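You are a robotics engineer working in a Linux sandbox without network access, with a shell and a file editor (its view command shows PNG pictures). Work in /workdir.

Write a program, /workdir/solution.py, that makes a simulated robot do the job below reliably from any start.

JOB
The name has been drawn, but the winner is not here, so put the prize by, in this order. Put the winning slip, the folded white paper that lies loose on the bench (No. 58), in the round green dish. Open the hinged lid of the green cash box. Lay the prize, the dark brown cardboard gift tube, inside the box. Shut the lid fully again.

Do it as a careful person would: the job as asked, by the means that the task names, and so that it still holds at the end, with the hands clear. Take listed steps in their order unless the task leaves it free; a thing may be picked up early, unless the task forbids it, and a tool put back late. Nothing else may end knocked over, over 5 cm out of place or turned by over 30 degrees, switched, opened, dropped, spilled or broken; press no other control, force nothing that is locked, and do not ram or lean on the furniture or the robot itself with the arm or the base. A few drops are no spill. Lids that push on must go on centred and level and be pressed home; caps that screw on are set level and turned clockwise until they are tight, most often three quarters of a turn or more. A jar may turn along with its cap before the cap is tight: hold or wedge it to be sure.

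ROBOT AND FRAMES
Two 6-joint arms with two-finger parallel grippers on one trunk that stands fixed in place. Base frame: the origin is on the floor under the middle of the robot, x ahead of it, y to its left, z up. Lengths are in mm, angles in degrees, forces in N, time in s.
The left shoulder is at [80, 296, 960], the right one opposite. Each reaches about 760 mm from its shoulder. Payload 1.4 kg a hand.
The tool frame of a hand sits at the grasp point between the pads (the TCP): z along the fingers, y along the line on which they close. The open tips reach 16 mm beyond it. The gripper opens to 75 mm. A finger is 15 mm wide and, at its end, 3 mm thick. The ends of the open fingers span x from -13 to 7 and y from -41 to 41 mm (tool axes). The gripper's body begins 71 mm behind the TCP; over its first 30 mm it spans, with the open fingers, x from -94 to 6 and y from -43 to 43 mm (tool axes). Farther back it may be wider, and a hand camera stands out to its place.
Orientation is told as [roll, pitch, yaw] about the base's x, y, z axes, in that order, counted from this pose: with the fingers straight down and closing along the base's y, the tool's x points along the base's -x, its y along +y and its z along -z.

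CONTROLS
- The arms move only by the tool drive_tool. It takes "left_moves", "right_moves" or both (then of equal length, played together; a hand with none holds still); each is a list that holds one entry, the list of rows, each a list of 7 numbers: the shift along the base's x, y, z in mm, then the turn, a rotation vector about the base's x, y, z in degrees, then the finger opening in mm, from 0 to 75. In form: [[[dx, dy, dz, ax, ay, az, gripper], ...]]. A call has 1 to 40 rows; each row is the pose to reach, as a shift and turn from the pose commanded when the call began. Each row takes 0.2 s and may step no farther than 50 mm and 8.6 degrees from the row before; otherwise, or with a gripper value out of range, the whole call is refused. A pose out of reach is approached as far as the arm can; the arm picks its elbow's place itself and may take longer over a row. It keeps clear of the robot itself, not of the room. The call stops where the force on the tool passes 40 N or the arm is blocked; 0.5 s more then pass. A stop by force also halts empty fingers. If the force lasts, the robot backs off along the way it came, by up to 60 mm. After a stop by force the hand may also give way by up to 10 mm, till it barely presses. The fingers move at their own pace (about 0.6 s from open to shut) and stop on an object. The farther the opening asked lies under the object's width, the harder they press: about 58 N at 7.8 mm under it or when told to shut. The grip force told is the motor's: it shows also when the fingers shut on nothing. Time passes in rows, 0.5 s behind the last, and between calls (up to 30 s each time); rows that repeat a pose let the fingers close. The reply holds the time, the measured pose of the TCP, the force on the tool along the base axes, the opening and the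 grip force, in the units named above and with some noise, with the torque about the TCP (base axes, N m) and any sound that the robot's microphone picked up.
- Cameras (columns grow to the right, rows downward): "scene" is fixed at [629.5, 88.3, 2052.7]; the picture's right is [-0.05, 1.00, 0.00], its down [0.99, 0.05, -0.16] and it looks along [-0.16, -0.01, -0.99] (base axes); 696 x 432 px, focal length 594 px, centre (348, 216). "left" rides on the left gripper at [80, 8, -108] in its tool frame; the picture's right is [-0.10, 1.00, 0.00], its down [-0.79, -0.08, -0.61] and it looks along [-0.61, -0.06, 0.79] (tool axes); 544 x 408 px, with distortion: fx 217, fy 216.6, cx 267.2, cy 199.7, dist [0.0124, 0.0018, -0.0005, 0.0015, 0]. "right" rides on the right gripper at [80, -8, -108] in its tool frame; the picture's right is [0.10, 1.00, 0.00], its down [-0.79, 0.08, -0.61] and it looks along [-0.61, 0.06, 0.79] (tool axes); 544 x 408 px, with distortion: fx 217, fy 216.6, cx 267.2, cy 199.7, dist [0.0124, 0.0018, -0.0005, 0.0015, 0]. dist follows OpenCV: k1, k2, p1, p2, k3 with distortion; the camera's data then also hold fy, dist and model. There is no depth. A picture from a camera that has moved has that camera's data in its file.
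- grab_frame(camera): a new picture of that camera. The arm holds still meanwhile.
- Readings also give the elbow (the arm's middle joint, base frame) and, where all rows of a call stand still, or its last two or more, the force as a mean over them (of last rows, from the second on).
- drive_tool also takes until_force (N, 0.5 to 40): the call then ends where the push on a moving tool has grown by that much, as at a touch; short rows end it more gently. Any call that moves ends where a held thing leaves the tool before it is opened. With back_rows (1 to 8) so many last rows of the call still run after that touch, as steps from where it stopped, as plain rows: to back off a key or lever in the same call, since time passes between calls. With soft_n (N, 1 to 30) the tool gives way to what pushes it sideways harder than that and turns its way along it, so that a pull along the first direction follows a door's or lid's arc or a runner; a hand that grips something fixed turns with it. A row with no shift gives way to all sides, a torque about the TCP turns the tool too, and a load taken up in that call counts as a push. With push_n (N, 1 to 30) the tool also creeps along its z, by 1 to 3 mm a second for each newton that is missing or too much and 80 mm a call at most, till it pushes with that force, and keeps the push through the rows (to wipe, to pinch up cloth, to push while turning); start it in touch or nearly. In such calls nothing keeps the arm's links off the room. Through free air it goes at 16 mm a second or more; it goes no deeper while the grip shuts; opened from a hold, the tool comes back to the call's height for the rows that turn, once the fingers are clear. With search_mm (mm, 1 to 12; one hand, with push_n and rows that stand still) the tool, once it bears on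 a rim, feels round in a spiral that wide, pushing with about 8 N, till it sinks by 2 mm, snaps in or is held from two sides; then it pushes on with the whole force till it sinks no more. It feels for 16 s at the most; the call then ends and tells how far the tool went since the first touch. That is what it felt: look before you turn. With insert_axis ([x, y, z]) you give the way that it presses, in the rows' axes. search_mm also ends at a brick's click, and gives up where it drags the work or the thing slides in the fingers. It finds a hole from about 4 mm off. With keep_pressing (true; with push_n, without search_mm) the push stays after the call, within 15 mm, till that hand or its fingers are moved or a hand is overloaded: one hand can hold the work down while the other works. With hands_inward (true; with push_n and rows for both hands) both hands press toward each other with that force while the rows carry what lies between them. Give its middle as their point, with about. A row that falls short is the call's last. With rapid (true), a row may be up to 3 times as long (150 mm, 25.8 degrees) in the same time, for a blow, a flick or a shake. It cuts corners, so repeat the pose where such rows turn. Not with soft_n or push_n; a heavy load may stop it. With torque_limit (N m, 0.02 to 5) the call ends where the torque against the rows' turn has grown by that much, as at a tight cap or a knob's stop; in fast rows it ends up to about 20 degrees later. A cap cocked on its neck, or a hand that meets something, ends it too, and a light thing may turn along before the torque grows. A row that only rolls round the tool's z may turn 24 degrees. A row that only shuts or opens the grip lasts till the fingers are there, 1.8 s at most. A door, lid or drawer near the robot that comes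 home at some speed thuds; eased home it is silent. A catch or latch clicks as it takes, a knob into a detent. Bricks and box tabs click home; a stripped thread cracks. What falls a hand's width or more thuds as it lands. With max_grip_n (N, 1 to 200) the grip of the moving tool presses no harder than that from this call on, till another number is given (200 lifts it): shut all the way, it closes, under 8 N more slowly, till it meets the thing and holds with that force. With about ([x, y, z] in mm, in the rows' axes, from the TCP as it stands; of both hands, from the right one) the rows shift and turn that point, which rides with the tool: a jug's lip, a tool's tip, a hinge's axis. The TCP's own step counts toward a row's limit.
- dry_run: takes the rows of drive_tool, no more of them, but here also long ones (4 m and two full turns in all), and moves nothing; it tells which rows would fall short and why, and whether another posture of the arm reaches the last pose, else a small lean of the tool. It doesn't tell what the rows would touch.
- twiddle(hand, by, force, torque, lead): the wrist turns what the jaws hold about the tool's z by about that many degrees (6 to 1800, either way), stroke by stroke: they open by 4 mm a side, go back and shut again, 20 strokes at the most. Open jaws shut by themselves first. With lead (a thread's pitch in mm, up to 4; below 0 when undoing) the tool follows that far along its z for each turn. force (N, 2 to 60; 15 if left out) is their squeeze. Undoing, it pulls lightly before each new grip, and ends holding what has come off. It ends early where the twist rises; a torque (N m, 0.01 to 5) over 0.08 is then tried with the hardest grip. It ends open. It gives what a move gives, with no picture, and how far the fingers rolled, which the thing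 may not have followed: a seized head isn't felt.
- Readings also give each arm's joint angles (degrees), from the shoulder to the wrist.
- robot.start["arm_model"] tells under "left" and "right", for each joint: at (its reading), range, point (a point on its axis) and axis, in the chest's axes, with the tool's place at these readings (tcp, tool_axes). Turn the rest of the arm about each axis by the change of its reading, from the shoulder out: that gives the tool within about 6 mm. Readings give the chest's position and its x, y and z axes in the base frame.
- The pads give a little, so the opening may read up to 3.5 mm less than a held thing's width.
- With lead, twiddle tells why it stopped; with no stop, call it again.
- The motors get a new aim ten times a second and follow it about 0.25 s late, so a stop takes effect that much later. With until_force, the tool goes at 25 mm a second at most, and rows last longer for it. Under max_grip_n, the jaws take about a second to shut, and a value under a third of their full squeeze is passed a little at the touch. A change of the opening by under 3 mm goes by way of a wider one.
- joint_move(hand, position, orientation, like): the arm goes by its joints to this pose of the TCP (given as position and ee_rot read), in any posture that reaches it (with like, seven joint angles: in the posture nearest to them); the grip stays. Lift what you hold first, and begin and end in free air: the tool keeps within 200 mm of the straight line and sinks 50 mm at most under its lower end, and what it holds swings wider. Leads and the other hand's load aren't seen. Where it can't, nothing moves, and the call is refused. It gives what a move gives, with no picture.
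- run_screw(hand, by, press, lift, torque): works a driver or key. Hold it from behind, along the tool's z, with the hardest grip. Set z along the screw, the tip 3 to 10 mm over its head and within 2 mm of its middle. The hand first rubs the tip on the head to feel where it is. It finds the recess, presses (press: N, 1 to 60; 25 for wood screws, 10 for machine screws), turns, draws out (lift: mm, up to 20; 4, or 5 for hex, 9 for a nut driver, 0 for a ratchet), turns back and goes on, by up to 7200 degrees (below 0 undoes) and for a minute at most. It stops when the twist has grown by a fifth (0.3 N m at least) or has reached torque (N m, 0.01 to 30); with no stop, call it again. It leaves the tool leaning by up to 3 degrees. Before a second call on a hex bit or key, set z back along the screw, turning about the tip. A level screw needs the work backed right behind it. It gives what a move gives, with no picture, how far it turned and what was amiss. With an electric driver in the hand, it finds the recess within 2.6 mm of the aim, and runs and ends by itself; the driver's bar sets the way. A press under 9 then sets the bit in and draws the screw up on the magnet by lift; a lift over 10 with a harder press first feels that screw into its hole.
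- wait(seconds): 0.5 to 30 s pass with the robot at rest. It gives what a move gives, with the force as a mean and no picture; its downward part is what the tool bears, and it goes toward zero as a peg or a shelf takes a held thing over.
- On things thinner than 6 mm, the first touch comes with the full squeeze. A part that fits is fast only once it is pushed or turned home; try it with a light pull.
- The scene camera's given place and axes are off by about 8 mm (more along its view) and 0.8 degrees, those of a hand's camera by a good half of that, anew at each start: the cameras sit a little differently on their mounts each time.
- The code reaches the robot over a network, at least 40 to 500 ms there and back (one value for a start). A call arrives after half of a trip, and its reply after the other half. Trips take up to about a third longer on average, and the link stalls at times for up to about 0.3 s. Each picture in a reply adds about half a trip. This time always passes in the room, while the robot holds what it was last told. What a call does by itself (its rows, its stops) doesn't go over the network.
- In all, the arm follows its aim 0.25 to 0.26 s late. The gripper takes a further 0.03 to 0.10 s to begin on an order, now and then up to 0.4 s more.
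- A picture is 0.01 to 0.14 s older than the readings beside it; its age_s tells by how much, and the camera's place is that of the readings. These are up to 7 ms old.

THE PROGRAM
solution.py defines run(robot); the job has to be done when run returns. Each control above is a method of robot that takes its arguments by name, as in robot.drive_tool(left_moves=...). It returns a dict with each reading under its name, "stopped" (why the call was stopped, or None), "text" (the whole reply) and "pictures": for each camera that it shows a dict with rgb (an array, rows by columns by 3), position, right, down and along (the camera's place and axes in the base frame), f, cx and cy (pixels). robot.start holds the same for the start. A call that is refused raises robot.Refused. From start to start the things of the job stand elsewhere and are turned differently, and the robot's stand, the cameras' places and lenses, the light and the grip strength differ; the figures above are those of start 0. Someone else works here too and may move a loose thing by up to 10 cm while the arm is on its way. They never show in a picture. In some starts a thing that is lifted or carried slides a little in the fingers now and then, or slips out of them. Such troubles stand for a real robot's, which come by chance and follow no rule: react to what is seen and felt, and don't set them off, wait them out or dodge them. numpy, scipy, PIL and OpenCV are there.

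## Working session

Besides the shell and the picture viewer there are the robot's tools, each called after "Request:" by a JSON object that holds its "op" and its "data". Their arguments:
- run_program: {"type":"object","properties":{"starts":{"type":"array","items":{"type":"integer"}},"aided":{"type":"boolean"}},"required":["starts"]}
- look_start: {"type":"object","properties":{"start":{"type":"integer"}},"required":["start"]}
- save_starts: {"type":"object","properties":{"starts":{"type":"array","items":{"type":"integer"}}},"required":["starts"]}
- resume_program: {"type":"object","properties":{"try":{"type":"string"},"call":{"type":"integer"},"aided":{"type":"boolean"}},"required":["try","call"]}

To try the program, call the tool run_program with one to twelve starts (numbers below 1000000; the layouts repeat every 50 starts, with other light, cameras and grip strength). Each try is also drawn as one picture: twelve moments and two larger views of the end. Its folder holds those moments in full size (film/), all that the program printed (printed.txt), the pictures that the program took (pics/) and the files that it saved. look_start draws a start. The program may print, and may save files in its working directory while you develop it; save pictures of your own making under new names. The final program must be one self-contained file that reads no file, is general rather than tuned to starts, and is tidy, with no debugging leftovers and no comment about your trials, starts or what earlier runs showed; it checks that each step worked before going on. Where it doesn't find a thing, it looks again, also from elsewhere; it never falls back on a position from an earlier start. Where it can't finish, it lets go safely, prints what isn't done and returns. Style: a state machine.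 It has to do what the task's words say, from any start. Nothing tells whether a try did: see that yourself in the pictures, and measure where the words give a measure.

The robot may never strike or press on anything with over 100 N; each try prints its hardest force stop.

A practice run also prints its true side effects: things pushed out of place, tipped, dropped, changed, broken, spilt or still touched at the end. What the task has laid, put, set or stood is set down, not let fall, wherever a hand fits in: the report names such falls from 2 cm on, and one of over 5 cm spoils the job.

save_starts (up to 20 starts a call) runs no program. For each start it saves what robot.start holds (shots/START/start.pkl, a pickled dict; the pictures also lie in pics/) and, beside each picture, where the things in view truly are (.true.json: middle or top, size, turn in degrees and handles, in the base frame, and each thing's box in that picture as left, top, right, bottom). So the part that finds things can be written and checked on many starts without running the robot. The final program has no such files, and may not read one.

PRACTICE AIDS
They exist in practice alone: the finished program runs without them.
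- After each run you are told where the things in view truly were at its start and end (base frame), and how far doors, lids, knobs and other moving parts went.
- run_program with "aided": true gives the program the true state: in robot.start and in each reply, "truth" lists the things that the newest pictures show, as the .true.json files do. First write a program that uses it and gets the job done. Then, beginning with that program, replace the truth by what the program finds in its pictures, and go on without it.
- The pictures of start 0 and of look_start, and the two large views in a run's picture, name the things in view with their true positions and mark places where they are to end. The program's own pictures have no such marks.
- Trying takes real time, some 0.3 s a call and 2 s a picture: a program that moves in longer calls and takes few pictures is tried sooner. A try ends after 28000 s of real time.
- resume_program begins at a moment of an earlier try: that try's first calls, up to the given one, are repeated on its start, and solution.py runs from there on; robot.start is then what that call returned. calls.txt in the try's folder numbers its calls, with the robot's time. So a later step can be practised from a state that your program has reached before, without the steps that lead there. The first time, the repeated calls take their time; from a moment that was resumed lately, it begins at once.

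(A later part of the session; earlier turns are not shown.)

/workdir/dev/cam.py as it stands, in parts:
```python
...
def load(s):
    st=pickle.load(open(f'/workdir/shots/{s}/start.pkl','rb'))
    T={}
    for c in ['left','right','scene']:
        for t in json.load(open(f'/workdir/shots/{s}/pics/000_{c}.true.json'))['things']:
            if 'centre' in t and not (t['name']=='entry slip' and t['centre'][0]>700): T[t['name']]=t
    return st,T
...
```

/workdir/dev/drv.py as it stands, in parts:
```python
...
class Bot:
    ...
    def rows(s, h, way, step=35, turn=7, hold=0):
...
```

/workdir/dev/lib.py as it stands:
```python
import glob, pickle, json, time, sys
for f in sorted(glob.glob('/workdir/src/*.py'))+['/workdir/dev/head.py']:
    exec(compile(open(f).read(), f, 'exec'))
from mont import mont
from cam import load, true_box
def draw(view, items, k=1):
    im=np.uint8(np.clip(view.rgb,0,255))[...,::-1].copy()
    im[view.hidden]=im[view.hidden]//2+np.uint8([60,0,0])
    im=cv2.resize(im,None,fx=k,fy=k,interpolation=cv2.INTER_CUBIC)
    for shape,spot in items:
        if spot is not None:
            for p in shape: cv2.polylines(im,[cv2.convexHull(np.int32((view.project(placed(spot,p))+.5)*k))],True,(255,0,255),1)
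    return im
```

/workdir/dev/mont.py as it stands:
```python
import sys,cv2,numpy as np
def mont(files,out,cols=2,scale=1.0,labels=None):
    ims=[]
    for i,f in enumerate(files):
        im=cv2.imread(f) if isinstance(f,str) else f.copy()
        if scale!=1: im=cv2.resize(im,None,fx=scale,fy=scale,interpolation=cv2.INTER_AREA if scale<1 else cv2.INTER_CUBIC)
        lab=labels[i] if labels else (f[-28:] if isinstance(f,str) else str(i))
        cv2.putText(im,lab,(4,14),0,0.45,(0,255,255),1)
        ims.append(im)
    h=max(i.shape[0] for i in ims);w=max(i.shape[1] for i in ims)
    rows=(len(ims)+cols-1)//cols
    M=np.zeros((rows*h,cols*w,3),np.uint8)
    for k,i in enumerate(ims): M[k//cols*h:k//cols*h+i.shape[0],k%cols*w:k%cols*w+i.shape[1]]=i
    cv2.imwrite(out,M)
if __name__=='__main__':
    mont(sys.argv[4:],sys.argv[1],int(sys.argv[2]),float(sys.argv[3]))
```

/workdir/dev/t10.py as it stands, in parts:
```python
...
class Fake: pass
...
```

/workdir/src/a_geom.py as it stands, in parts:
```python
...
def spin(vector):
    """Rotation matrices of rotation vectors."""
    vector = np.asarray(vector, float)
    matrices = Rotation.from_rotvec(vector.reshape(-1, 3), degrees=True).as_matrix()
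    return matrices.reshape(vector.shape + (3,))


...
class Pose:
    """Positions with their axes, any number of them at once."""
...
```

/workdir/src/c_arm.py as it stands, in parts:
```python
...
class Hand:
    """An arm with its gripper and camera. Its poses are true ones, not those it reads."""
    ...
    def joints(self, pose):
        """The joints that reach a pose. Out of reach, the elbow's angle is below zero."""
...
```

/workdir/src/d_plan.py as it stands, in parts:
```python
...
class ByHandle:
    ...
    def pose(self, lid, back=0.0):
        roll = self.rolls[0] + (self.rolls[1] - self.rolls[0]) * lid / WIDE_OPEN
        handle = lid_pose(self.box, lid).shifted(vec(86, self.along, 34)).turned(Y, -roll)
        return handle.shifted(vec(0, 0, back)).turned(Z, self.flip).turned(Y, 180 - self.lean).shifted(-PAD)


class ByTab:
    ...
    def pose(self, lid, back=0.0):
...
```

Request:
{"op": "run_program", "data": {"starts": [2,1], "aided": true}}

```text
start 2: the program ran to its end; ended at 98 s after 44 calls; force stops 0; side effects: none; picture: runs/007_start2/film.png
truly, at the start (base frame, mm): entry slip middle [432.0, -30.0, 918.0], its own corners [[408.0, -35.0, 910.0], [420.0, -40.0, 939.0], [429.0, -15.0, 939.0], [417.0, -11.0, 910.0]], 61% lying open; green dish middle [510.0, -120.0, 922.0], turned -90.0 degrees; cash box lid middle [486.0, 133.0, 986.0], turned to -0.0 degrees (shut 0.0, open 105.0); gift tube middle [494.0, 336.0, 930.0], turned 175.0 degrees; narrow sheath middle [505.0, -304.0, 919.0], turned -99.0 degrees; yellow note middle [450.0, 600.0, 910.0], its own corners [[404.0, 645.0, 910.0], [422.0, 542.0, 910.0], [497.0, 555.0, 910.0], [478.0, 658.0, 910.0]], 100% lying open; yellow note middle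 [596.0, -274.0, 919.0], its own corners [[561.0, -228.0, 910.0], [570.0, -327.0, 910.0], [631.0, -322.0, 910.0], [622.0, -222.0, 910.0]], 94% lying open; cash box middle [486.0, 135.0, 936.0], turned -5.0 degrees; short sheath middle [653.0, -299.0, 918.0], turned 99.0 degrees; yellow note middle [646.0, -126.0, 910.0], its own corners [[618.0, -68.0, 910.0], [600.0, -171.0, 910.0], [674.0, -184.0, 910.0], [693.0, -81.0, 911.0]], 100% lying open; curved sheath middle [474.0, -580.0, 926.0], turned -79.0 degrees; russet sheath middle [645.0, -534.0, 919.0], turned -90.0 degrees
truly, at the end (base frame, mm): entry slip middle [504.0, -113.0, 923.0], its own corners [[507.0, -87.0, 914.0], [493.0, -106.0, 947.0], [513.0, -123.0, 948.0], [528.0, -102.0, 914.0]], 60% lying open; green dish middle [510.0, -120.0, 922.0], turned -90.0 degrees; cash box lid middle [494.0, 266.0, 1044.0], turned to 105.0 degrees (shut 0.0, open 105.0); gift tube middle [494.0, 336.0, 930.0], turned 175.0 degrees; cash box top [485.0, 137.0, 914.0], turned -4.0 degrees; cash box middle [485.0, 137.0, 936.0], turned -4.0 degrees; nylon sheath middle [853.0, 412.0, 921.0], turned 2.0 degrees; curved sheath middle [474.0, -580.0, 926.0], turned -79.0 degrees; narrow sheath middle [505.0, -304.0, 919.0], turned -99.0 degrees; moulded sheath middle [861.0, 177.0, 920.0], turned 111.0 degrees; ebony club middle [865.0, 636.0, 943.0], turned 177.0 degrees
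truly, parts that move: cash box lid turns from 0 (shut) to 105 (open) degrees: -0 at the start, -0 to 105 on the way, 105 at the end
0. -0.] open 7.6 54.1 slack 57  
 36 grab left ('entry slip', [504.0, -113.0, 923.0], None) ('green dish', [510.0, -120.0, 922.0], -90.0) ('cash box lid', -0.0, [493.0, 221.0, 964.0]) ('gift tube', [494.0, 336.0, 930.0], 175.0)
 37 l t 81.9 rows 33 aim [ 477.  285. 1047.] err [ 1.8 -1.   1.9] [-0.5  0.3  0.8] F [ 3. -1.  0.] open 7.6 53.8 slack 22  
 38 l t 83.8 rows 5 aim [ 478.  299. 1037.] err [3.2 0.9 1.2] [-0.5  0.4  0.9] F [ 2. -2.  2.] open 7.6 53.5 slack 10  
 39 l t 85.8 rows 5 aim [ 482.  300. 1039.] err [-2.   3.   0.3] [-0.1 -0.5 -0.2] F [0. 0. 2.] open 35.7 0.0 slack 9  
 40 l t 87.4 rows 4 aim [ 482.  343. 1031.] err [-3.1 -5.4  2.1] [ 0.5 -0.6 -0.8] F [-2. -2.  2.] open 35.7 0.0 slack 7  
STATE survey
   route left [14.7 28. ] (np.float64(0.0), np.float64(14.688146243110083)) [0. 0. 0. 0. 0. 0.]
 41 l t 92.5 rows 21 aim [ 157.  446. 1044.] err [ 1.7  3.3 -5. ] [-1.   0.1  0.1] F [ 1. -1. -2.] open 35.7 0.1 slack 15  
 42 grab scene ('entry slip', [504.0, -113.0, 923.0], None) ('green dish', [510.0, -120.0, 922.0], -90.0) ('cash box lid', 105.0, [491.0, 223.0, 964.0]) ('gift tube', [494.0, 336.0, 930.0], 175.0)
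   lid fits {0.0: (array([477.5, 220.9, 261.4]), np.float32(14068.0)), 105.0: (array([472. , 152.3, 266.4]), np.float32(21093.0))}
   rated [(0.95, [497.0, -100.0, 88.0])]
   rated [(1.63, [479.0, 351.0, 175.0])]
   spots {'box': array([471.5, 152.9, 266.4]), 'dish': array([ 496.9, -100.5,   88.2]), 'tube': array([478.8, 351. , 174.8])} 105.0
STATE fetch_tube
   plan ['left', 0] [ 11.7  50.   30.  -19.8  -5.3  25.6  -0.7  -0.1] -70.6 -60.3
   plan ['left', 180] [ 23.3   0.3 -12.5  -6.5   1.1 197.9   1.8  -0. ] 11.3 13.0
   plan ['right', 0] [ -40.2   50.   -30.    -7.8    1.1 -110.     6.6   -0. ] -125.2 -113.9
   plan ['right', 180] [ 55.  -36.4  30.    1.8  -4.1 198.3   4.2   0.2] -116.4 -106.4
   route left [29.7 13. ] (np.float64(0.0002974488824589191), np.float64(13.018280550199165)) [0. 0. 0. 0. 0. 0.]
 43 l t 97.8 rows 13 aim [ 477.  353. 1004.] err [-4.7 -0.   5.5] [0.8 0.  0.5] F [-6. -1. -2.] open 61.5 0.0 slack 16  
 44 grab left ('entry slip', [504.0, -113.0, 923.0], None) ('green dish', [510.0, -120.0, 922.0], -90.0) ('cash box lid', 105.0, [491.0, 223.0, 964.0]) ('gift tube', [494.0, 336.0, 930.0], 175.0)
   match [-13.7  18.2  -0.2   1.6  -2.7  -0.4] agreement 0.98 12053
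   rated [(1.0, [464.0, 354.0, -6.0])]
   seen None expected [478.8 351.  174.8]
fetch_tube: the tube is not where it was
STATE recover
cpu 10.61980127

start 1: the program ran to its end; ended at 171 s after 77 calls; force stops 0; side effects: none; picture: runs/007_start1/film.png
truly, at the start (base frame, mm): entry slip middle [482.0, -130.0, 918.0], its own corners [[458.0, -135.0, 910.0], [470.0, -140.0, 939.0], [479.0, -115.0, 939.0], [467.0, -111.0, 910.0]], 61% lying open; green dish middle [519.0, -227.0, 922.0], turned -7.0 degrees; cash box lid middle [581.0, 63.0, 986.0], turned to -0.0 degrees (shut 0.0, open 105.0); gift tube middle [476.0, 335.0, 930.0], turned 96.0 degrees; narrow sheath middle [555.0, -404.0, 919.0], turned -99.0 degrees; yellow note middle [500.0, 500.0, 910.0], its own corners [[454.0, 545.0, 910.0], [472.0, 442.0, 910.0], [547.0, 455.0, 910.0], [528.0, 558.0, 910.0]], 100% lying open; yellow note middle [646.0, -374.0, 919.0], its own corners [[611.0, -328.0, 910.0], [620.0, -427.0, 910.0], [681.0, -422.0, 910.0], [672.0, -322.0, 910.0]], 94% lying open; cash box middle [583.0, 63.0, 936.0], turned -88.0 degrees; yellow note middle [696.0, -226.0, 910.0], its own corners [[668.0, -168.0, 910.0], [650.0, -271.0, 910.0], [724.0, -284.0, 910.0], [743.0, -181.0, 911.0]], 100% lying open; yellow note middle [500.0, 650.0, 910.0], its own corners [[484.0, 711.0, 910.0], [446.0, 618.0, 910.0], [517.0, 589.0, 910.0], [554.0, 682.0, 910.0]], 100% lying open; short sheath middle [703.0, -399.0, 918.0], turned 99.0 degrees
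truly, at the end (base frame, mm): entry slip middle [517.0, -228.0, 923.0], its own corners [[506.0, -205.0, 914.0], [504.0, -222.0, 946.0], [530.0, -226.0, 947.0], [532.0, -207.0, 914.0]], 59% lying open; green dish middle [519.0, -227.0, 922.0], turned -7.0 degrees; cash box lid middle [593.0, 61.0, 986.0], turned to -0.0 degrees (shut 0.0, open 105.0); yellow note middle [500.0, 500.0, 910.0], its own corners [[454.0, 545.0, 910.0], [472.0, 442.0, 910.0], [547.0, 455.0, 910.0], [528.0, 558.0, 910.0]], 100% lying open; yellow note middle [500.0, 650.0, 910.0], its own corners [[484.0, 711.0, 910.0], [446.0, 618.0, 910.0], [517.0, 589.0, 910.0], [554.0, 682.0, 910.0]], 100% lying open; narrow sheath middle [555.0, -404.0, 919.0], turned -99.0 degrees
truly, parts that move: cash box lid turns from 0 (shut) to 105 (open) degrees: -0 at the start, -0 to 105 on the way, -0 at the end
7 -0.8] F [-5.  2. -1.] open 60.2 0.0 slack 21  
 65 grab left ('entry slip', [517.0, -228.0, 923.0], None) ('green dish', [519.0, -227.0, 922.0], -7.0) ('cash box lid', 105.0, [677.0, 64.0, 964.0]) ('gift tube', [586.0, 61.0, 934.0], -89.0)
   match [-20.4  -4.4  -1.1   2.2  -0.2  -2.1] agreement 0.98 4462
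 66 grab scene ('entry slip', [517.0, -228.0, 923.0], None) ('green dish', [519.0, -227.0, 922.0], -7.0) ('cash box lid', 105.0, [677.0, 64.0, 964.0]) ('gift tube', [586.0, 61.0, 934.0], -89.0)
   lid fits {0.0: (array([692. ,  61.6, 180.6]), np.float32(4766.0)), 105.0: (array([578.3,  60.5, 179.8]), np.float32(6574.4))}
   box again [573.9  59.4 180.2] [574.   58.7 180.2] [572.2  55.4 180.4]
 67 l t 144.7 rows 4 aim [ 682.   81. 1136.] err [-2.3 -0.5 -0.4] [0.4 0.2 0.1] F [-8.  2. -2.] open 60.2 0.0 slack 20  
 68 l t 146.0 rows 3 aim [ 699.   81. 1132.] err [1.  0.4 5.6] [-0.4 -1.2  0.2] F [-13.   4.  -4.] open 60.2 0.0 slack 18  
 69 l t 147.3 rows 3 aim [ 706.   81. 1130.] err [ 0.2 -0.5  1.5] [-0.3 -0.2 -0.1] F [-5.  0. -2.] open 60.2 0.0 slack 13  
 70 l t 152.3 rows 5 aim [ 706.   81. 1131.] err [ 0.5 -0.2 -5.9] [ 0.4  1.1 -0. ] F [ 1. -1.  1.] open 12.4 16.7 slack 12  
 71 l t 155.2 rows 11 aim [ 625.   81. 1134.] err [ 5.  -2.8 -5.9] [-0.3  0.5 -0.9] F [ 7. -3.  1.] open 12.3 16.1 slack 30  
 72 l t 156.8 rows 5 aim [ 598.   81. 1126.] err [ 0.1 -2.1 -8. ] [ 0.7  2.3 -0.6] F [ 1. -0.  0.] open 11.9 13.5 slack 22  
 73 l t 158.9 rows 5 aim [ 598.   79. 1118.] err [-2.7  3.2 10. ] [-0.7 -2.2  0.8] F [-2.  0. -0.] open 59.8 0.2 slack 20  
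 74 l t 164.8 rows 26 aim [493.  80. 969.] err [ 3.1  3.4 25.4] [-0.9 -3.6  0.8] F [-8.  5.  7.] open 59.7 0.0 slack 13  
 75 l t 166.4 rows 5 aim [ 449.   80. 1003.] err [ -0.4  -2.9 -22. ] [ 1.3  2.6 -0.7] F [ 4. -2. -1.] open 60.0 0.2 slack 10  ['heard: click']
STATE survey
   route left [20.4 28. ] (np.float64(0.0), np.float64(20.436406975251344)) [0. 0. 0. 0. 0. 0.]
 76 l t 170.9 rows 19 aim [ 150.  427. 1040.] err [-3.2  1.3 -2.7] [0.4 0.4 0.7] F [ 2. -1. -2.] open 60.0 0.0 slack 14  
 77 grab scene ('entry slip', [517.0, -228.0, 923.0], None) ('green dish', [519.0, -227.0, 922.0], -7.0) ('cash box lid', -0.0, [682.0, 63.0, 964.0])
   lid fits {0.0: (array([578.2,  57.1, 180.1]), np.float32(7546.0)), 105.0: (array([543.7,  93.2, 140.2]), np.float32(2363.0))}
   rated [(0.93, [502.0, -226.0, 173.0])]
   spots {'box': array([579.4,  58.4, 180.4]), 'dish': array([ 501.8, -226.3,  172.8])} 0.0
cpu 18.341183524
```

```bash
cd /workdir && cat > dev/p.sh <<'EOF'
# compact print of a run
sed -E "s/\('green dish'[^)]*\)//; s/np.float(64|32)//g; s/array//g; s/\.0([],)])/\1/g; s/'entry slip'/S/; s/'cash box lid'/L/; s/'gift tube'/T/; s/, None//g; s/ +/ /g; s/\[ /[/g" runs/$1/printed.txt
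EOF
sh dev/p.sh 007_start1 | grep -v -E "plan|route" | head -90; ls runs/007_start1 runs/007_start1/pics
```

```text
STATE get_ready
 1 l t 2.6 rows 5 aim [306. 300. 1025.] err [-0.4 -1.6 -3. ] [0. 0.3 -0.1] F [0. 0. -2.] open 74.8 0.1 slack 3 
 2 l t 4.5 rows 6 aim [329. 202. 1075.] err [-2.5 0.5 -1.9] [0.2 0.8 -0.2] F [0. 1. -0.] open 74.8 0.0 slack 14 
 3 grab left (S, [482, -130, 918]) (L, -0, [669, 66, 964]) (T, [476, 335, 930], 96)
 match [-12.8 -6.8 -1.2 0.1 -1.4 -2.8] agreement 0.97 5723
 4 l t 8.2 rows 13 aim [158. 425. 1040.] err [5. 2. 5.7] [1.1 -0.5 0.5] F [1. -0. 2.] open 74.8 0.0 slack 14 
 5 r t 10.0 rows 5 aim [308. -302. 1025.] err [-0.1 -0.2 -3.2] [-0.1 0.2 -0. ] F [-5. -1. -3.] open 74.9 0.0 slack 3 
 6 r t 11.8 rows 6 aim [329. -202. 1075.] err [-3.3 0.1 -0.3] [-0.4 1. -0.4] F [1. -0. -1.] open 74.9 0.0 slack 13 
 7 grab right (S, [482, -130, 918]) (L, -0, [669, 66, 964]) (T, [476, 335, 930], 96)
 match [3.3 -7.1 -2.2 -2.1 3.8 2.5] agreement 0.32 5464
 8 r t 15.6 rows 13 aim [170. -431. 1041.] err [3.8 0.9 2.6] [-1.2 -0.9 1. ] F [0. -1. 2.] open 74.9 0.1 slack 15 
STATE survey
 9 grab scene (S, [482, -130, 918]) (L, -0, [669, 66, 964]) (T, [476, 335, 930], 96)
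 tab evidence -0.9143218362416893
 rated [(0.93, [500, -228, 175])]
 rated [(1.49, [463, 329, -84]), (0.59, [733, 530, -24])]
 rated [(0.95, [462, -131, 160]), (-0.66, [645, -362, -175])]
 spots {'box': ([567.1, 59.6, 181.7]), 'dish': ([500.3, -228.3, 175.3]), 'tube': ([462.9, 329.1, -84.1]), 'slip': ([461.5, -131.2, 160.5])} 0.0
STATE fetch_slip
 10 r t 23.9 rows 28 aim [472. -136. 1002.] err [4.2 -0.5 4.8] [0.2 -1.8 -1.1] F [-6. -2. -3.] open 43.8 0.2 slack 5 
 11 grab right (S, [482, -130, 918]) (L, -0, [669, 66, 964]) (T, [476, 335, 930], 96)
 match [-17.4 -8.9 -7.2 -1.1 3.8 -1.1] agreement 0.95 10646
 rated [(0.81, [461, -130, 161])]
 seen [461.1 -130.4 161. ] expected [461.5 -131.2 160.5]
 12 r t 26.3 rows 5 aim [472. -135. 972.] err [-5.4 -1.7 -2.9] [-0.9 2. -0.3] F [4. 0. 2.] open 43.8 0.0 slack 11 
 13 r t 27.7 rows 4 aim [472. -135. 944.] err [0.1 0.6 -7.2] [-0.1 0.7 0.7] F [4. 1. -0.] open 43.8 0.0 slack 21 
 14 r t 28.8 rows 2 aim [472. -135. 932.] err [1.2 1.2 1.4] [0.1 -0. 0.5] F [6. 3. 2.] open 43.8 0.0 slack 23 
 15 r t 30.6 rows 5 aim [473. -134. 933.] err [-1. -1.4 -0.2] [0. 0.1 -0.2] F [-1. 0. 0.] open 1.4 50.9 slack 24 
 16 r t 32.5 rows 6 aim [472. -135. 1002.] err [-0.6 0. 6.8] [0.6 -1.2 0.3] F [-8. -4. -4.] open 1.4 50.7 slack 5 
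 17 grab right (S, [480, -130, 1000]) (L, -0, [669, 66, 964]) (T, [476, 335, 930], 96)
 match [-18.4 -7.8 -8.6 -1.2 3.9 -0.9] agreement 0.96 11652
STATE lay_slip
 18 r t 39.6 rows 25 aim [497. -240. 1010.] err [16.3 6. 4.3] [1.6 -4. -0.2] F [-13. -1. -7.] open 1.4 51.0 slack 5 
 19 grab right (S, [532, -219, 1008]) (L, -0, [669, 66, 964]) (T, [476, 335, 930], 96)
 match [-18.9 -2.5 -9.3 0.3 3.8 -0.6] agreement 0.96 13148
 20 grab scene (S, [532, -219, 1008]) (L, -0, [669, 66, 964]) (T, [476, 335, 930], 96)
 21 r t 42.2 rows 5 aim [497. -240. 990.] err [-16.2 -1.9 -13. ] [-0.9 5. 0.2] F [-4. -1. -2.] open 1.4 51.4 slack 7 
 22 r t 43.7 rows 4 aim [497. -240. 952.] err [0.5 -0.5 0.6] [-0.3 0.1 -0.1] F [7. 2. 2.] open 1.4 50.6 slack 21 
 23 r t 44.9 rows 3 aim [497. -240. 940.] err [1. -0.6 0.1] [-0.2 0.2 0. ] F [7. 1. 2.] open 1.4 51.1 slack 23 
 24 r t 46.8 rows 5 aim [498. -241. 940.] err [-0.7 0.3 0.3] [0. -0.3 -0.1] F [7. 0. 2.] open 34.4 0.0 slack 24 
 25 r t 48.7 rows 6 aim [497. -240. 1010.] err [23.4 0.8 14.5] [0.7 -7. -0.3] F [-12. -2. -9.] open 34.4 0.2 slack 3 
 26 grab right (S, [517, -228, 923]) (L, -0, [669, 66, 964]) (T, [476, 335, 930], 96)
 match [-20.3 -3.5 -14.8 0.2 4.6 -0.6] agreement 0.97 9047
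 rated [(0.86, [501, -225, 86])]
STATE survey
 27 r t 55.2 rows 24 aim [150. -435. 1026.] err [-22. -2.9 -7.3] [3. 5.7 -0.4] F [2. -0. 2.] open 34.4 0.0 slack 10 
 28 grab scene (S, [517, -228, 923]) (L, -0, [669, 66, 964]) (T, [476, 335, 930], 96)
 lid fits {0.0: (([565.6, 57.3, 181.9]), (7564)), 105.0: (([527.1, 88.2, 141.7]), (2383))}
 rated [(0.93, [499, -226, -8])]
 rated [(1.51, [462, 332, 96])]
 spots {'box': ([567.2, 59.6, 181.6]), 'dish': ([499. , -225.8, -8. ]), 'tube': ([462.2, 331.6, 95.9])} 0.0
STATE open_lid
 29 l t 63.0 rows 18 aim [441. 78. 1003.] err [-2.5 -1.5 1.7] [0.1 -0.3 -0.6] F [-1. -0. 2.] open 60.3 0.1 slack 9 
 30 grab left (S, [517, -228, 923]) (L, -0, [669, 66, 964]) (T, [476, 335, 930], 96)
 match [-19.2 -3.1 -0.4 1.6 -0.4 -2.5] agreement 0.93 7069
 31 grab scene (S, [517, -228, 923]) (L, -0, [669, 66, 964]) (T, [476, 335, 930], 96)
 lid fits {0.0: (([566.4, 59.9, 181.9]), (7524)), 105.0: (([521.7, 95.6, 141.6]), (2988))}
 box again [567.5 59.7 181.6] [567.2 59.6 181.6] [568.1 57.8 182.1]
 32 l t 65.4 rows 4 aim [460. 79. 995.] err [-3.1 3.3 -5.6] [0.2 0.3 0.9] F [-4. 1. -1.] open 60.3 0.1 slack 9 
 33 l t 66.7 rows 3 aim [476. 79. 989.] err [0.4 -0.6 0.8] [-0.5 0.1 -0. ] F [-3. 1. -0.] open 60.3 0.0 slack 10 
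 34 l t 67.7 rows 2 aim [483. 79. 986.] err [-0.9 -1. -0.1] [-0. -0. -0.2] F [-3. 2. -0.] open 60.3 0.1 slack 11 
 35 l t 73.2 rows 24 aim [591. 82. 1126.] err [2.5 -4.3 -4.6] [0.8 1.3 -0.2] F [-5. 2. 1.] open 60.3 0.4 slack 21 
 36 l t 78.1 rows 5 aim [593. 78. 1122.] err [2.3 0.7 -4.8] [0.6 0.6 0. ] F [-4. -0. 0.] open 12.2 10.6 slack 21 
 37 grab left (S, [517, -228, 923]) (L, 62.9, [677, 64, 964]) (T, [476, 335, 930], 96)
 match [-22.2 -3.9 0.3 2.9 -0.5 -0.5] agreement 0.98 2442
 38 l t 81.4 rows 11 aim [671. 85. 1135.] err [-6.4 -3.4 -2. ] [0.7 0.2 0.2] F [-9. 2. -2.] open 11.9 14.3 slack 23 
 39 l t 83.1 rows 5 aim [699. 85. 1130.] err [-1.7 -3.1 -0.2] [0.5 0.4 -0.5] F [-9. 2. -3.] open 12.3 17.5 slack 18 
 40 l t 85.2 rows 5 aim [697. 82. 1129.] err [5.2 7.1 15.8] [-1.8 -2.7 0.8] F [0. 0. 0.] open 60.3 0.0 slack 16 
 41 l t 86.8 rows 5 aim [655. 84. 1141.] err [5. 2.2 -7.7] [0.1 0.4 0.3] F [5. -2. 2.] open 60.3 0.1 slack 19 
STATE survey
 42 l t 92.3 rows 24 aim [148. 428. 1041.] err [-2.8 1.4 8.6] [0.2 -0.9 0.4] F [2. -1. 1.] open 60.3 0.1 slack 13 
 43 grab scene (S, [517, -228, 923]) (L, 105, [677, 64, 964]) (T, [476, 335, 930], 96)
 lid fits {0.0: (([687.8, 61.1, 181.5]), (7884)), 105.0: (([573.9, 59.5, 179.6]), (12997))}
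 rated [(0.93, [502, -227, -28])]
 rated [(1.49, [462, 330, 97]), (0.64, [732, 529, -27])]
 spots {'box': ([574. , 58.8, 180.2]), 'dish': ([502. , -226.9, -28.2]), 'tube': ([461.6, 329.8, 96.8])} 105.0
STATE fetch_tube
 44 l t 99.7 rows 23 aim [458. 346. 1004.] err [-1.3 -1.8 -3.5] [0.2 -0.1 0.4] F [-5. 2. -2.] open 62.6 0.2 slack 16 
 45 grab left (S, [517, -228, 923]) (L, 105, [677, 64, 964]) (T, [476, 335, 930], 96)
 match [-13.3 -8.1 -2.3 -1. -0.6 -2.8] agreement 0.98 16081
 rated [(1.63, [461, 327, -85])]
 seen [460.7 326.6 -84.9] expected [461.6 329.8 96.8]
 46 l t 101.8 rows 4 aim [457. 343. 974.] err [1. 0. -2.9] [-0.3 1.1 -0.4] F [4. -1. 1.] open 62.6 0.1 slack 22 
 47 l t 103.3 rows 4 aim [457. 343. 946.] err [1.2 0.2 2.7] [0.1 0.1 -0.1] F [4. -1. 1.] open 62.6 0.2 slack 28 
 48 l t 104.5 rows 3 aim [457. 343. 934.] err [1.1 -0.8 1.9] [-0.1 -0.5 -0.1] F [2. 0. 1.] open 62.6 0.1 slack 32 
 49 l t 106.8 rows 5 aim [458. 343. 936.] err [-1.2 -0.5 -2. ] [0.3 -0.2 0.3] F [-3. 1. 0.] open 39.7 48.9 slack 32 
 50 l t 108.7 rows 6 aim [457. 343. 1004.] err [-2. 0.1 -9.6] [0.3 1.3 -0.1] F [-3. 1. -3.] open 39.6 48.5 slack 16 
 51 grab left (S, [517, -228, 923]) (L, 105, [677, 64, 964]) (T, [471, 334, 990], 96)
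 match [-13.2 -9.5 -3.3 -1.1 -0.3 -3. ] agreement 0.99 14520
STATE lay_tube
runs/007_start1:
calls.txt
film
film.png
log.pkl
pics
printed.txt
solution.py

runs/007_start1/pics:
000_left.json
000_left.png
000_right.json
000_right.png
000_scene.json
000_scene.png
003_left.json
003_left.png
008_right.json
008_right.png
011_scene.json
011_scene.png
014_right.json
014_right.png
021_right.json
021_right.png
024_right.json
024_right.png
025_scene.json
025_scene.png
032_right.json
032_right.png
035_scene.json
035_scene.png
038_left.json
038_left.png
039_scene.json
039_scene.png
046_left.json
046_left.png
055_scene.json
055_scene.png
058_left.json
058_left.png
065_left.json
065_left.png
069_left.json
069_left.png
070_scene.json
070_scene.png
077_left.json
077_left.png
080_scene.json
080_scene.png
083_left.json
083_left.png
084_scene.json
084_scene.png
097_scene.json
097_scene.png
```

View /workdir/runs/007_start1/film.png

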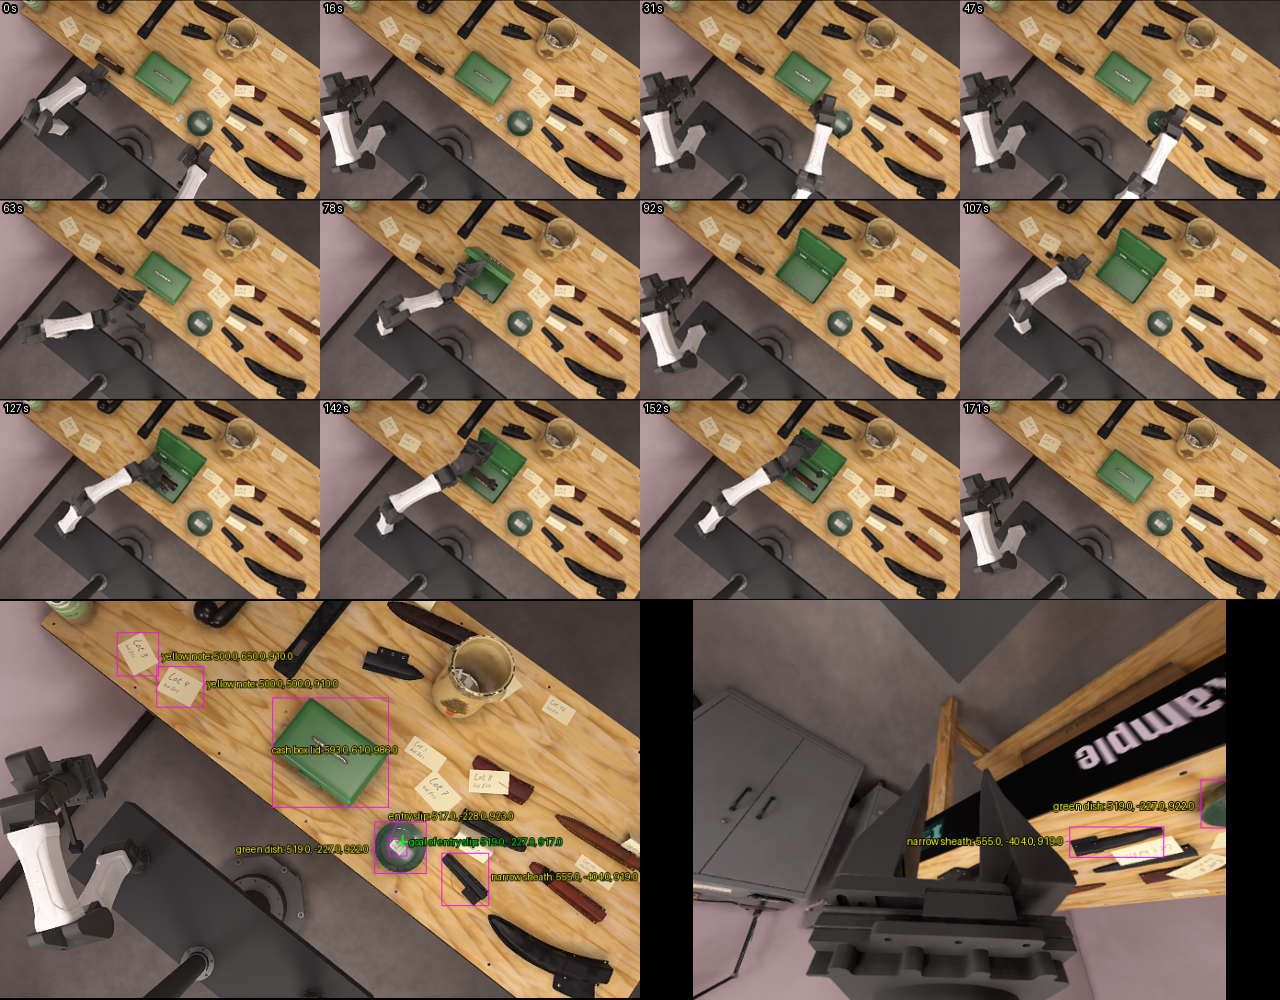

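```bash
cd /workdir && cat > dev/t12.py <<'EOF'
from t10 import *
np.set_printoptions(precision=1,suppress=True,linewidth=200)
log=pickle.load(open(f'runs/{sys.argv[1]}/log.pkl','rb'))
r=Fake(); r.start=log[0][1]; H={n:Hand(r,n) for n in('left','right')}; C={n:h.pose for n,h in H.items()}
for e in log[1:]:
    if e[0]=='go':
        n='left' if 'left_moves' in e[2] else 'right'; h=H[n]; rows=np.array(e[2][n+'_moves'][0]); row=rows[-1]
        prev=rows[max(len(rows)-3,0)]*(len(rows)>2); P=Pose(C[n].at+prev[:3],spin(prev[3:6])@C[n].axes)
        C[n]=Pose(C[n].at+row[:3],spin(row[3:6])@C[n].axes); h.reply=e[1]
        print(n[0],e[1]['t'],h.pose.at.round(),'meas-cmd',h.pose.at-C[n].at,'dq',h.joints(h.pose)-h.joints(C[n]),'dir',''.join('-0+'[int(np.sign(round(d,1)))+1] for d in h.joints(C[n])-h.joints(P)),'w',h.joints(C[n])[3].round())
EOF
python dev/t12.py 007_start1
```

```text
l 2.6 [ 305.  299. 1022.] meas-cmd [-0.4 -1.6 -3. ] dq [-0.3 -0.1  0.7 -0.4  0.  -0.2] dir 0--+00 w 100.0
l 4.5 [ 326.  203. 1073.] meas-cmd [-2.9 -1.1 -4.9] dq [-0.4 -0.2  0.8  0.1 -0.  -0.1] dir -+---0 w 88.0
l 8.2 [ 175.  434. 1046.] meas-cmd [2.1 0.9 0.8] dq [-0.8 -0.4 -0.3 -0.2  0.7 -0.7] dir +++0+- w 88.0
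r 10.0 [ 308. -303. 1022.] meas-cmd [-0.1 -0.2 -3.2] dq [ 0.  -0.   0.7 -0.6 -0.1  0. ] dir 0--+00 w 99.0
r 11.8 [ 326. -202. 1074.] meas-cmd [-3.4 -0.1 -3.5] dq [ 0.3 -0.3  0.3  0.7 -0.4  0.7] dir ++--++ w 89.0
r 15.6 [ 174. -431. 1043.] meas-cmd [ 0.4  0.8 -0.9] dq [ 0.4  0.3  0.4 -0.3 -0.1 -0.2] dir -++-0+ w 88.0
r 23.9 [ 476. -137. 1007.] meas-cmd [4.6 0.3 3.9] dq [-0.   1.1  1.2 -2.  -0.6  0.4] dir +--++0 w 99.0
r 26.3 [ 484. -128.  976.] meas-cmd [-0.8 -1.4  1. ] dq [ 0.1  0.1 -0.1  0.3 -0.6  0.9] dir +0+-+- w 90.0
r 27.7 [ 489. -126.  944.] meas-cmd [-0.7 -0.7 -6.1] dq [ 0.1 -0.7  0.1  0.1 -0.3  0.2] dir 0++-+- w 81.0
r 28.8 [ 490. -125.  941.] meas-cmd [ 0.5  0.5 -4.7] dq [ 0.1 -1.2 -1.   0.7 -0.2 -0.2] dir 0++--+ w 78.0
r 30.6 [ 489. -127.  940.] meas-cmd [-0.5 -0.9 -4.9] dq [-0.  -0.9 -0.4  0.5 -0.1 -0.1] dir 000000 w 78.0
r 32.5 [ 489. -126. 1016.] meas-cmd [-1.1 -0.9  2. ] dq [-0.   1.   1.4 -0.7  0.1 -0.4] dir 0--+0+ w 97.0
r 39.6 [ 532. -226. 1023.] meas-cmd [15.2  5.1  6.3] dq [ 0.1  0.4 -0.  -3.8  0.6  0.2] dir ---+-- w 99.0
r 42.2 [ 500. -239.  986.] meas-cmd [-1.   3.2 -6.7] dq [ 0.3 -0.2  1.2 -0.7  0.4  0. ] dir 0++--- w 95.0
r 43.7 [ 516. -238.  962.] meas-cmd [-0.6  2.7 -6.1] dq [ 0.3 -0.7  0.1  0.   0.1  0. ] dir 0++-+0 w 81.0
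r 44.9 [ 517. -238.  949.] meas-cmd [ 0.4  2.1 -6. ] dq [ 0.3 -1.3 -0.9  0.6 -0.1 -0. ] dir 0++-+0 w 78.0
r 46.8 [ 516. -238.  950.] meas-cmd [-0.3  2.4 -5.7] dq [ 0.3 -0.7  0.  -0.1 -0.1  0.1] dir 000000 w 78.0
r 48.7 [ 539. -237. 1034.] meas-cmd [23.1  3.1  8.8] dq [ 0.1  0.8  0.5 -6.1 -0.2 -0. ] dir 0--++0 w 101.0
r 55.2 [ 148. -434. 1034.] meas-cmd [1.  0.2 1.6] dq [ 1.2 -0.  -0.4  0.2 -0.9  0.7] dir -++++- w 92.0
l 63.0 [ 452.   83. 1006.] meas-cmd [-0.4 -0.6  2.5] dq [ 0.1  0.4 -0.3  0.6 -0.5  0.5] dir --+-+- w 2.0
l 65.4 [476.  85. 990.] meas-cmd [-3.5  2.6 -3. ] dq [-0.2  0.5  0.8  0.3  0.5 -0.2] dir +----+ w -4.0
l 66.7 [495.  82. 990.] meas-cmd [-3.1  2.1 -2.2] dq [-0.1  0.5  0.7  0.3  0.2 -0.6] dir +----+ w -5.0
l 67.7 [501.  81. 986.] meas-cmd [-3.9  1.1 -2.3] dq [-0.2  0.5  0.9  0.1  0.1 -0.5] dir +----+ w -6.0
l 73.2 [ 613.   81. 1122.] meas-cmd [-1.4 -3.2 -6.9] dq [-0.4  0.5  0.7  1.6  0.2 -0.2] dir +----+ w -55.0
l 78.1 [ 615.   82. 1117.] meas-cmd [  0.9  -2.5 -11.7] dq [-0.1  0.2  0.6  2.1 -0.1 -0. ] dir 000000 w -55.0
l 81.4 [ 687.   85. 1133.] meas-cmd [ -5.5  -5.9 -13.7] dq [-0.6  0.5  1.3  1.8 -0.   0.8] dir +--+-- w 2.0
l 83.1 [ 719.   86. 1129.] meas-cmd [ -7.3  -9.  -13.9] dq [-0.8  0.5  1.1  2.3 -0.4  1.3] dir +--+-- w 26.0
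l 85.2 [ 725.   93. 1145.] meas-cmd [-2.1 -1.9  1.9] dq [-0.1  0.3 -0.   0.5 -0.4  0.3] dir 000000 w 26.0
l 86.8 [ 683.   90. 1133.] meas-cmd [ 2.9  0.3 -5.8] dq [ 0.2 -0.8 -0.6  0.4 -0.4  0.2] dir -++-+0 w 22.0
l 92.3 [ 168.  433. 1049.] meas-cmd [0.1 1.7 2.8] dq [ 0.1  0.  -0.5 -0.1  0.2 -0.1] dir ++++-+ w 89.0
l 99.7 [ 478.  348. 1000.] meas-cmd [-1.2 -0.1 -0.7] dq [ 0.   0.6  1.  -0.8 -0.2 -0.5] dir ---+++ w 87.0
l 101.8 [472. 352. 973.] meas-cmd [-0.2 -0.1 -3.6] dq [ 0.2 -0.4 -0.   0.1 -0.7  0.1] dir -++-+- w 80.0
l 103.3 [472. 352. 951.] meas-cmd [ 1.   0.2 -0.9] dq [ 0.3 -0.6 -1.   0.8 -0.7  0.3] dir -0+-+- w 73.0
l 104.5 [472. 351. 938.] meas-cmd [ 2.1 -0.6  1. ] dq [ 0.2 -0.3 -1.   0.6 -0.7  0.3] dir 0-+-0- w 70.0
l 106.8 [470. 350. 936.] meas-cmd [ 0.9 -1.1 -1. ] dq [-0.1 -0.3 -0.2 -0.  -0.2 -0.2] dir 000000 w 70.0
l 108.7 [468. 352. 997.] meas-cmd [ -1.1  -1.  -10.6] dq [-0.1 -0.8  1.1 -0.6 -0.2 -0.2] dir +--+-+ w 86.0
l 117.6 [ 558.   42. 1058.] meas-cmd [-3.   1.  -0.1] dq [-0.2  0.9  1.4 -0.1  0.6  0. ] dir +--+-- w 89.0
l 118.9 [ 584.   52. 1022.] meas-cmd [-2.6  0.6  0.6] dq [-0.1  3.   5.5 -2.4  0.4  0.4] dir +--+-- w 95.0
l 121.4 [593.  47. 975.] meas-cmd [ -1.    0.6 -12.9] dq [-0.2 -1.5 -0.7  1.1  0.8  0.2] dir 0++--- w 76.0
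l 122.8 [590.  47. 950.] meas-cmd [ -2.2   1.3 -13.3] dq [-0.  -1.3 -0.2  0.9  0.3  0.1] dir 0++--+ w 65.0
l 124.1 [592.  46. 945.] meas-cmd [-1.9  0.8 -6.7] dq [ 0.1 -0.8 -0.5  1.1 -0.1 -0. ] dir --+-+0 w 62.0
l 126.8 [590.  46. 943.] meas-cmd [-3.3  0.8 -8.1] dq [-0.  -1.  -0.7  1.6 -0.1  0. ] dir 000000 w 62.0
l 128.7 [ 593.   46. 1023.] meas-cmd [-1.9  0.2  6.6] dq [ 0.1  1.1  1.  -0.4 -0.4 -0.1] dir 0--++0 w 82.0
l 134.3 [ 173.  429. 1038.] meas-cmd [ 1.2 -2.5  3.3] dq [-0.6  0.3 -0.6  0.6 -0.  -0.8] dir ++++++ w 86.0
l 142.4 [ 679.   89. 1139.] meas-cmd [-1.9  0.7  0.2] dq [ 0.1  0.4  0.3  0.5 -0.5  0.1] dir ----+- w 26.0
l 144.7 [ 700.   85. 1137.] meas-cmd [-4.2  0.2 -0.2] dq [-0.1  1.   1.1  0.5 -0.1  0.3] dir +----- w 25.0
l 146.0 [ 720.   86. 1138.] meas-cmd [-3.2  0.6  5.3] dq [-0.1  1.3  1.8 -1.1  0.2  0.3] dir +--+-0 w 28.0
l 147.3 [ 727.   85. 1132.] meas-cmd [-3.1  0.1  6.8] dq [-0.1  1.5  2.1 -1.5  0.1  0.1] dir +--+-+ w 31.0
l 152.3 [ 727.   85. 1126.] meas-cmd [-2.6 -0.1  0.9] dq [-0.1  0.8  1.  -0.   0.1  0.1] dir 000000 w 31.0
l 155.2 [ 651.   82. 1129.] meas-cmd [ 2.4 -3.  -5. ] dq [ 0.1 -0.7 -0.5  0.6 -0.8 -0.6] dir -++-++ w -34.0
l 156.8 [ 619.   83. 1119.] meas-cmd [  2.5  -5.1 -13. ] dq [-0.   0.1  0.2  3.3 -1.2 -1.3] dir --+-0+ w -55.0
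l 158.9 [ 616.   86. 1129.] meas-cmd [-0.2 -1.9 -3. ] dq [-0.   0.1  0.2  0.8 -0.4 -0.6] dir 000000 w -55.0
l 164.8 [517.  88. 995.] meas-cmd [ 2.9  1.5 22.4] dq [ 0.2  1.9 -0.3 -1.1  0.5  0.3] dir +-+--+ w -13.0
l 166.4 [468.  82. 982.] meas-cmd [ 2.4 -1.4  0.4] dq [ 0.2 -0.5 -0.3 -0.7 -0.3  0.4] dir -++++- w -2.0
l 170.9 [ 167.  433. 1038.] meas-cmd [-0.8 -0.1 -2.3] dq [-0.2  0.   0.5 -0.2  0.6 -0.5] dir ++-+-+ w 88.0
```

```bash
cd /workdir && P=runs/007_start1/pics; python dev/mont.py dev/m1.png 3 0.9 $P/014_right.png $P/021_right.png $P/024_right.png $P/032_right.png $P/046_left.png $P/065_left.png $P/069_left.png $P/077_left.png $(ls runs/007_start2/pics/*left.png | tail -1)
```

```text
(no output)
```

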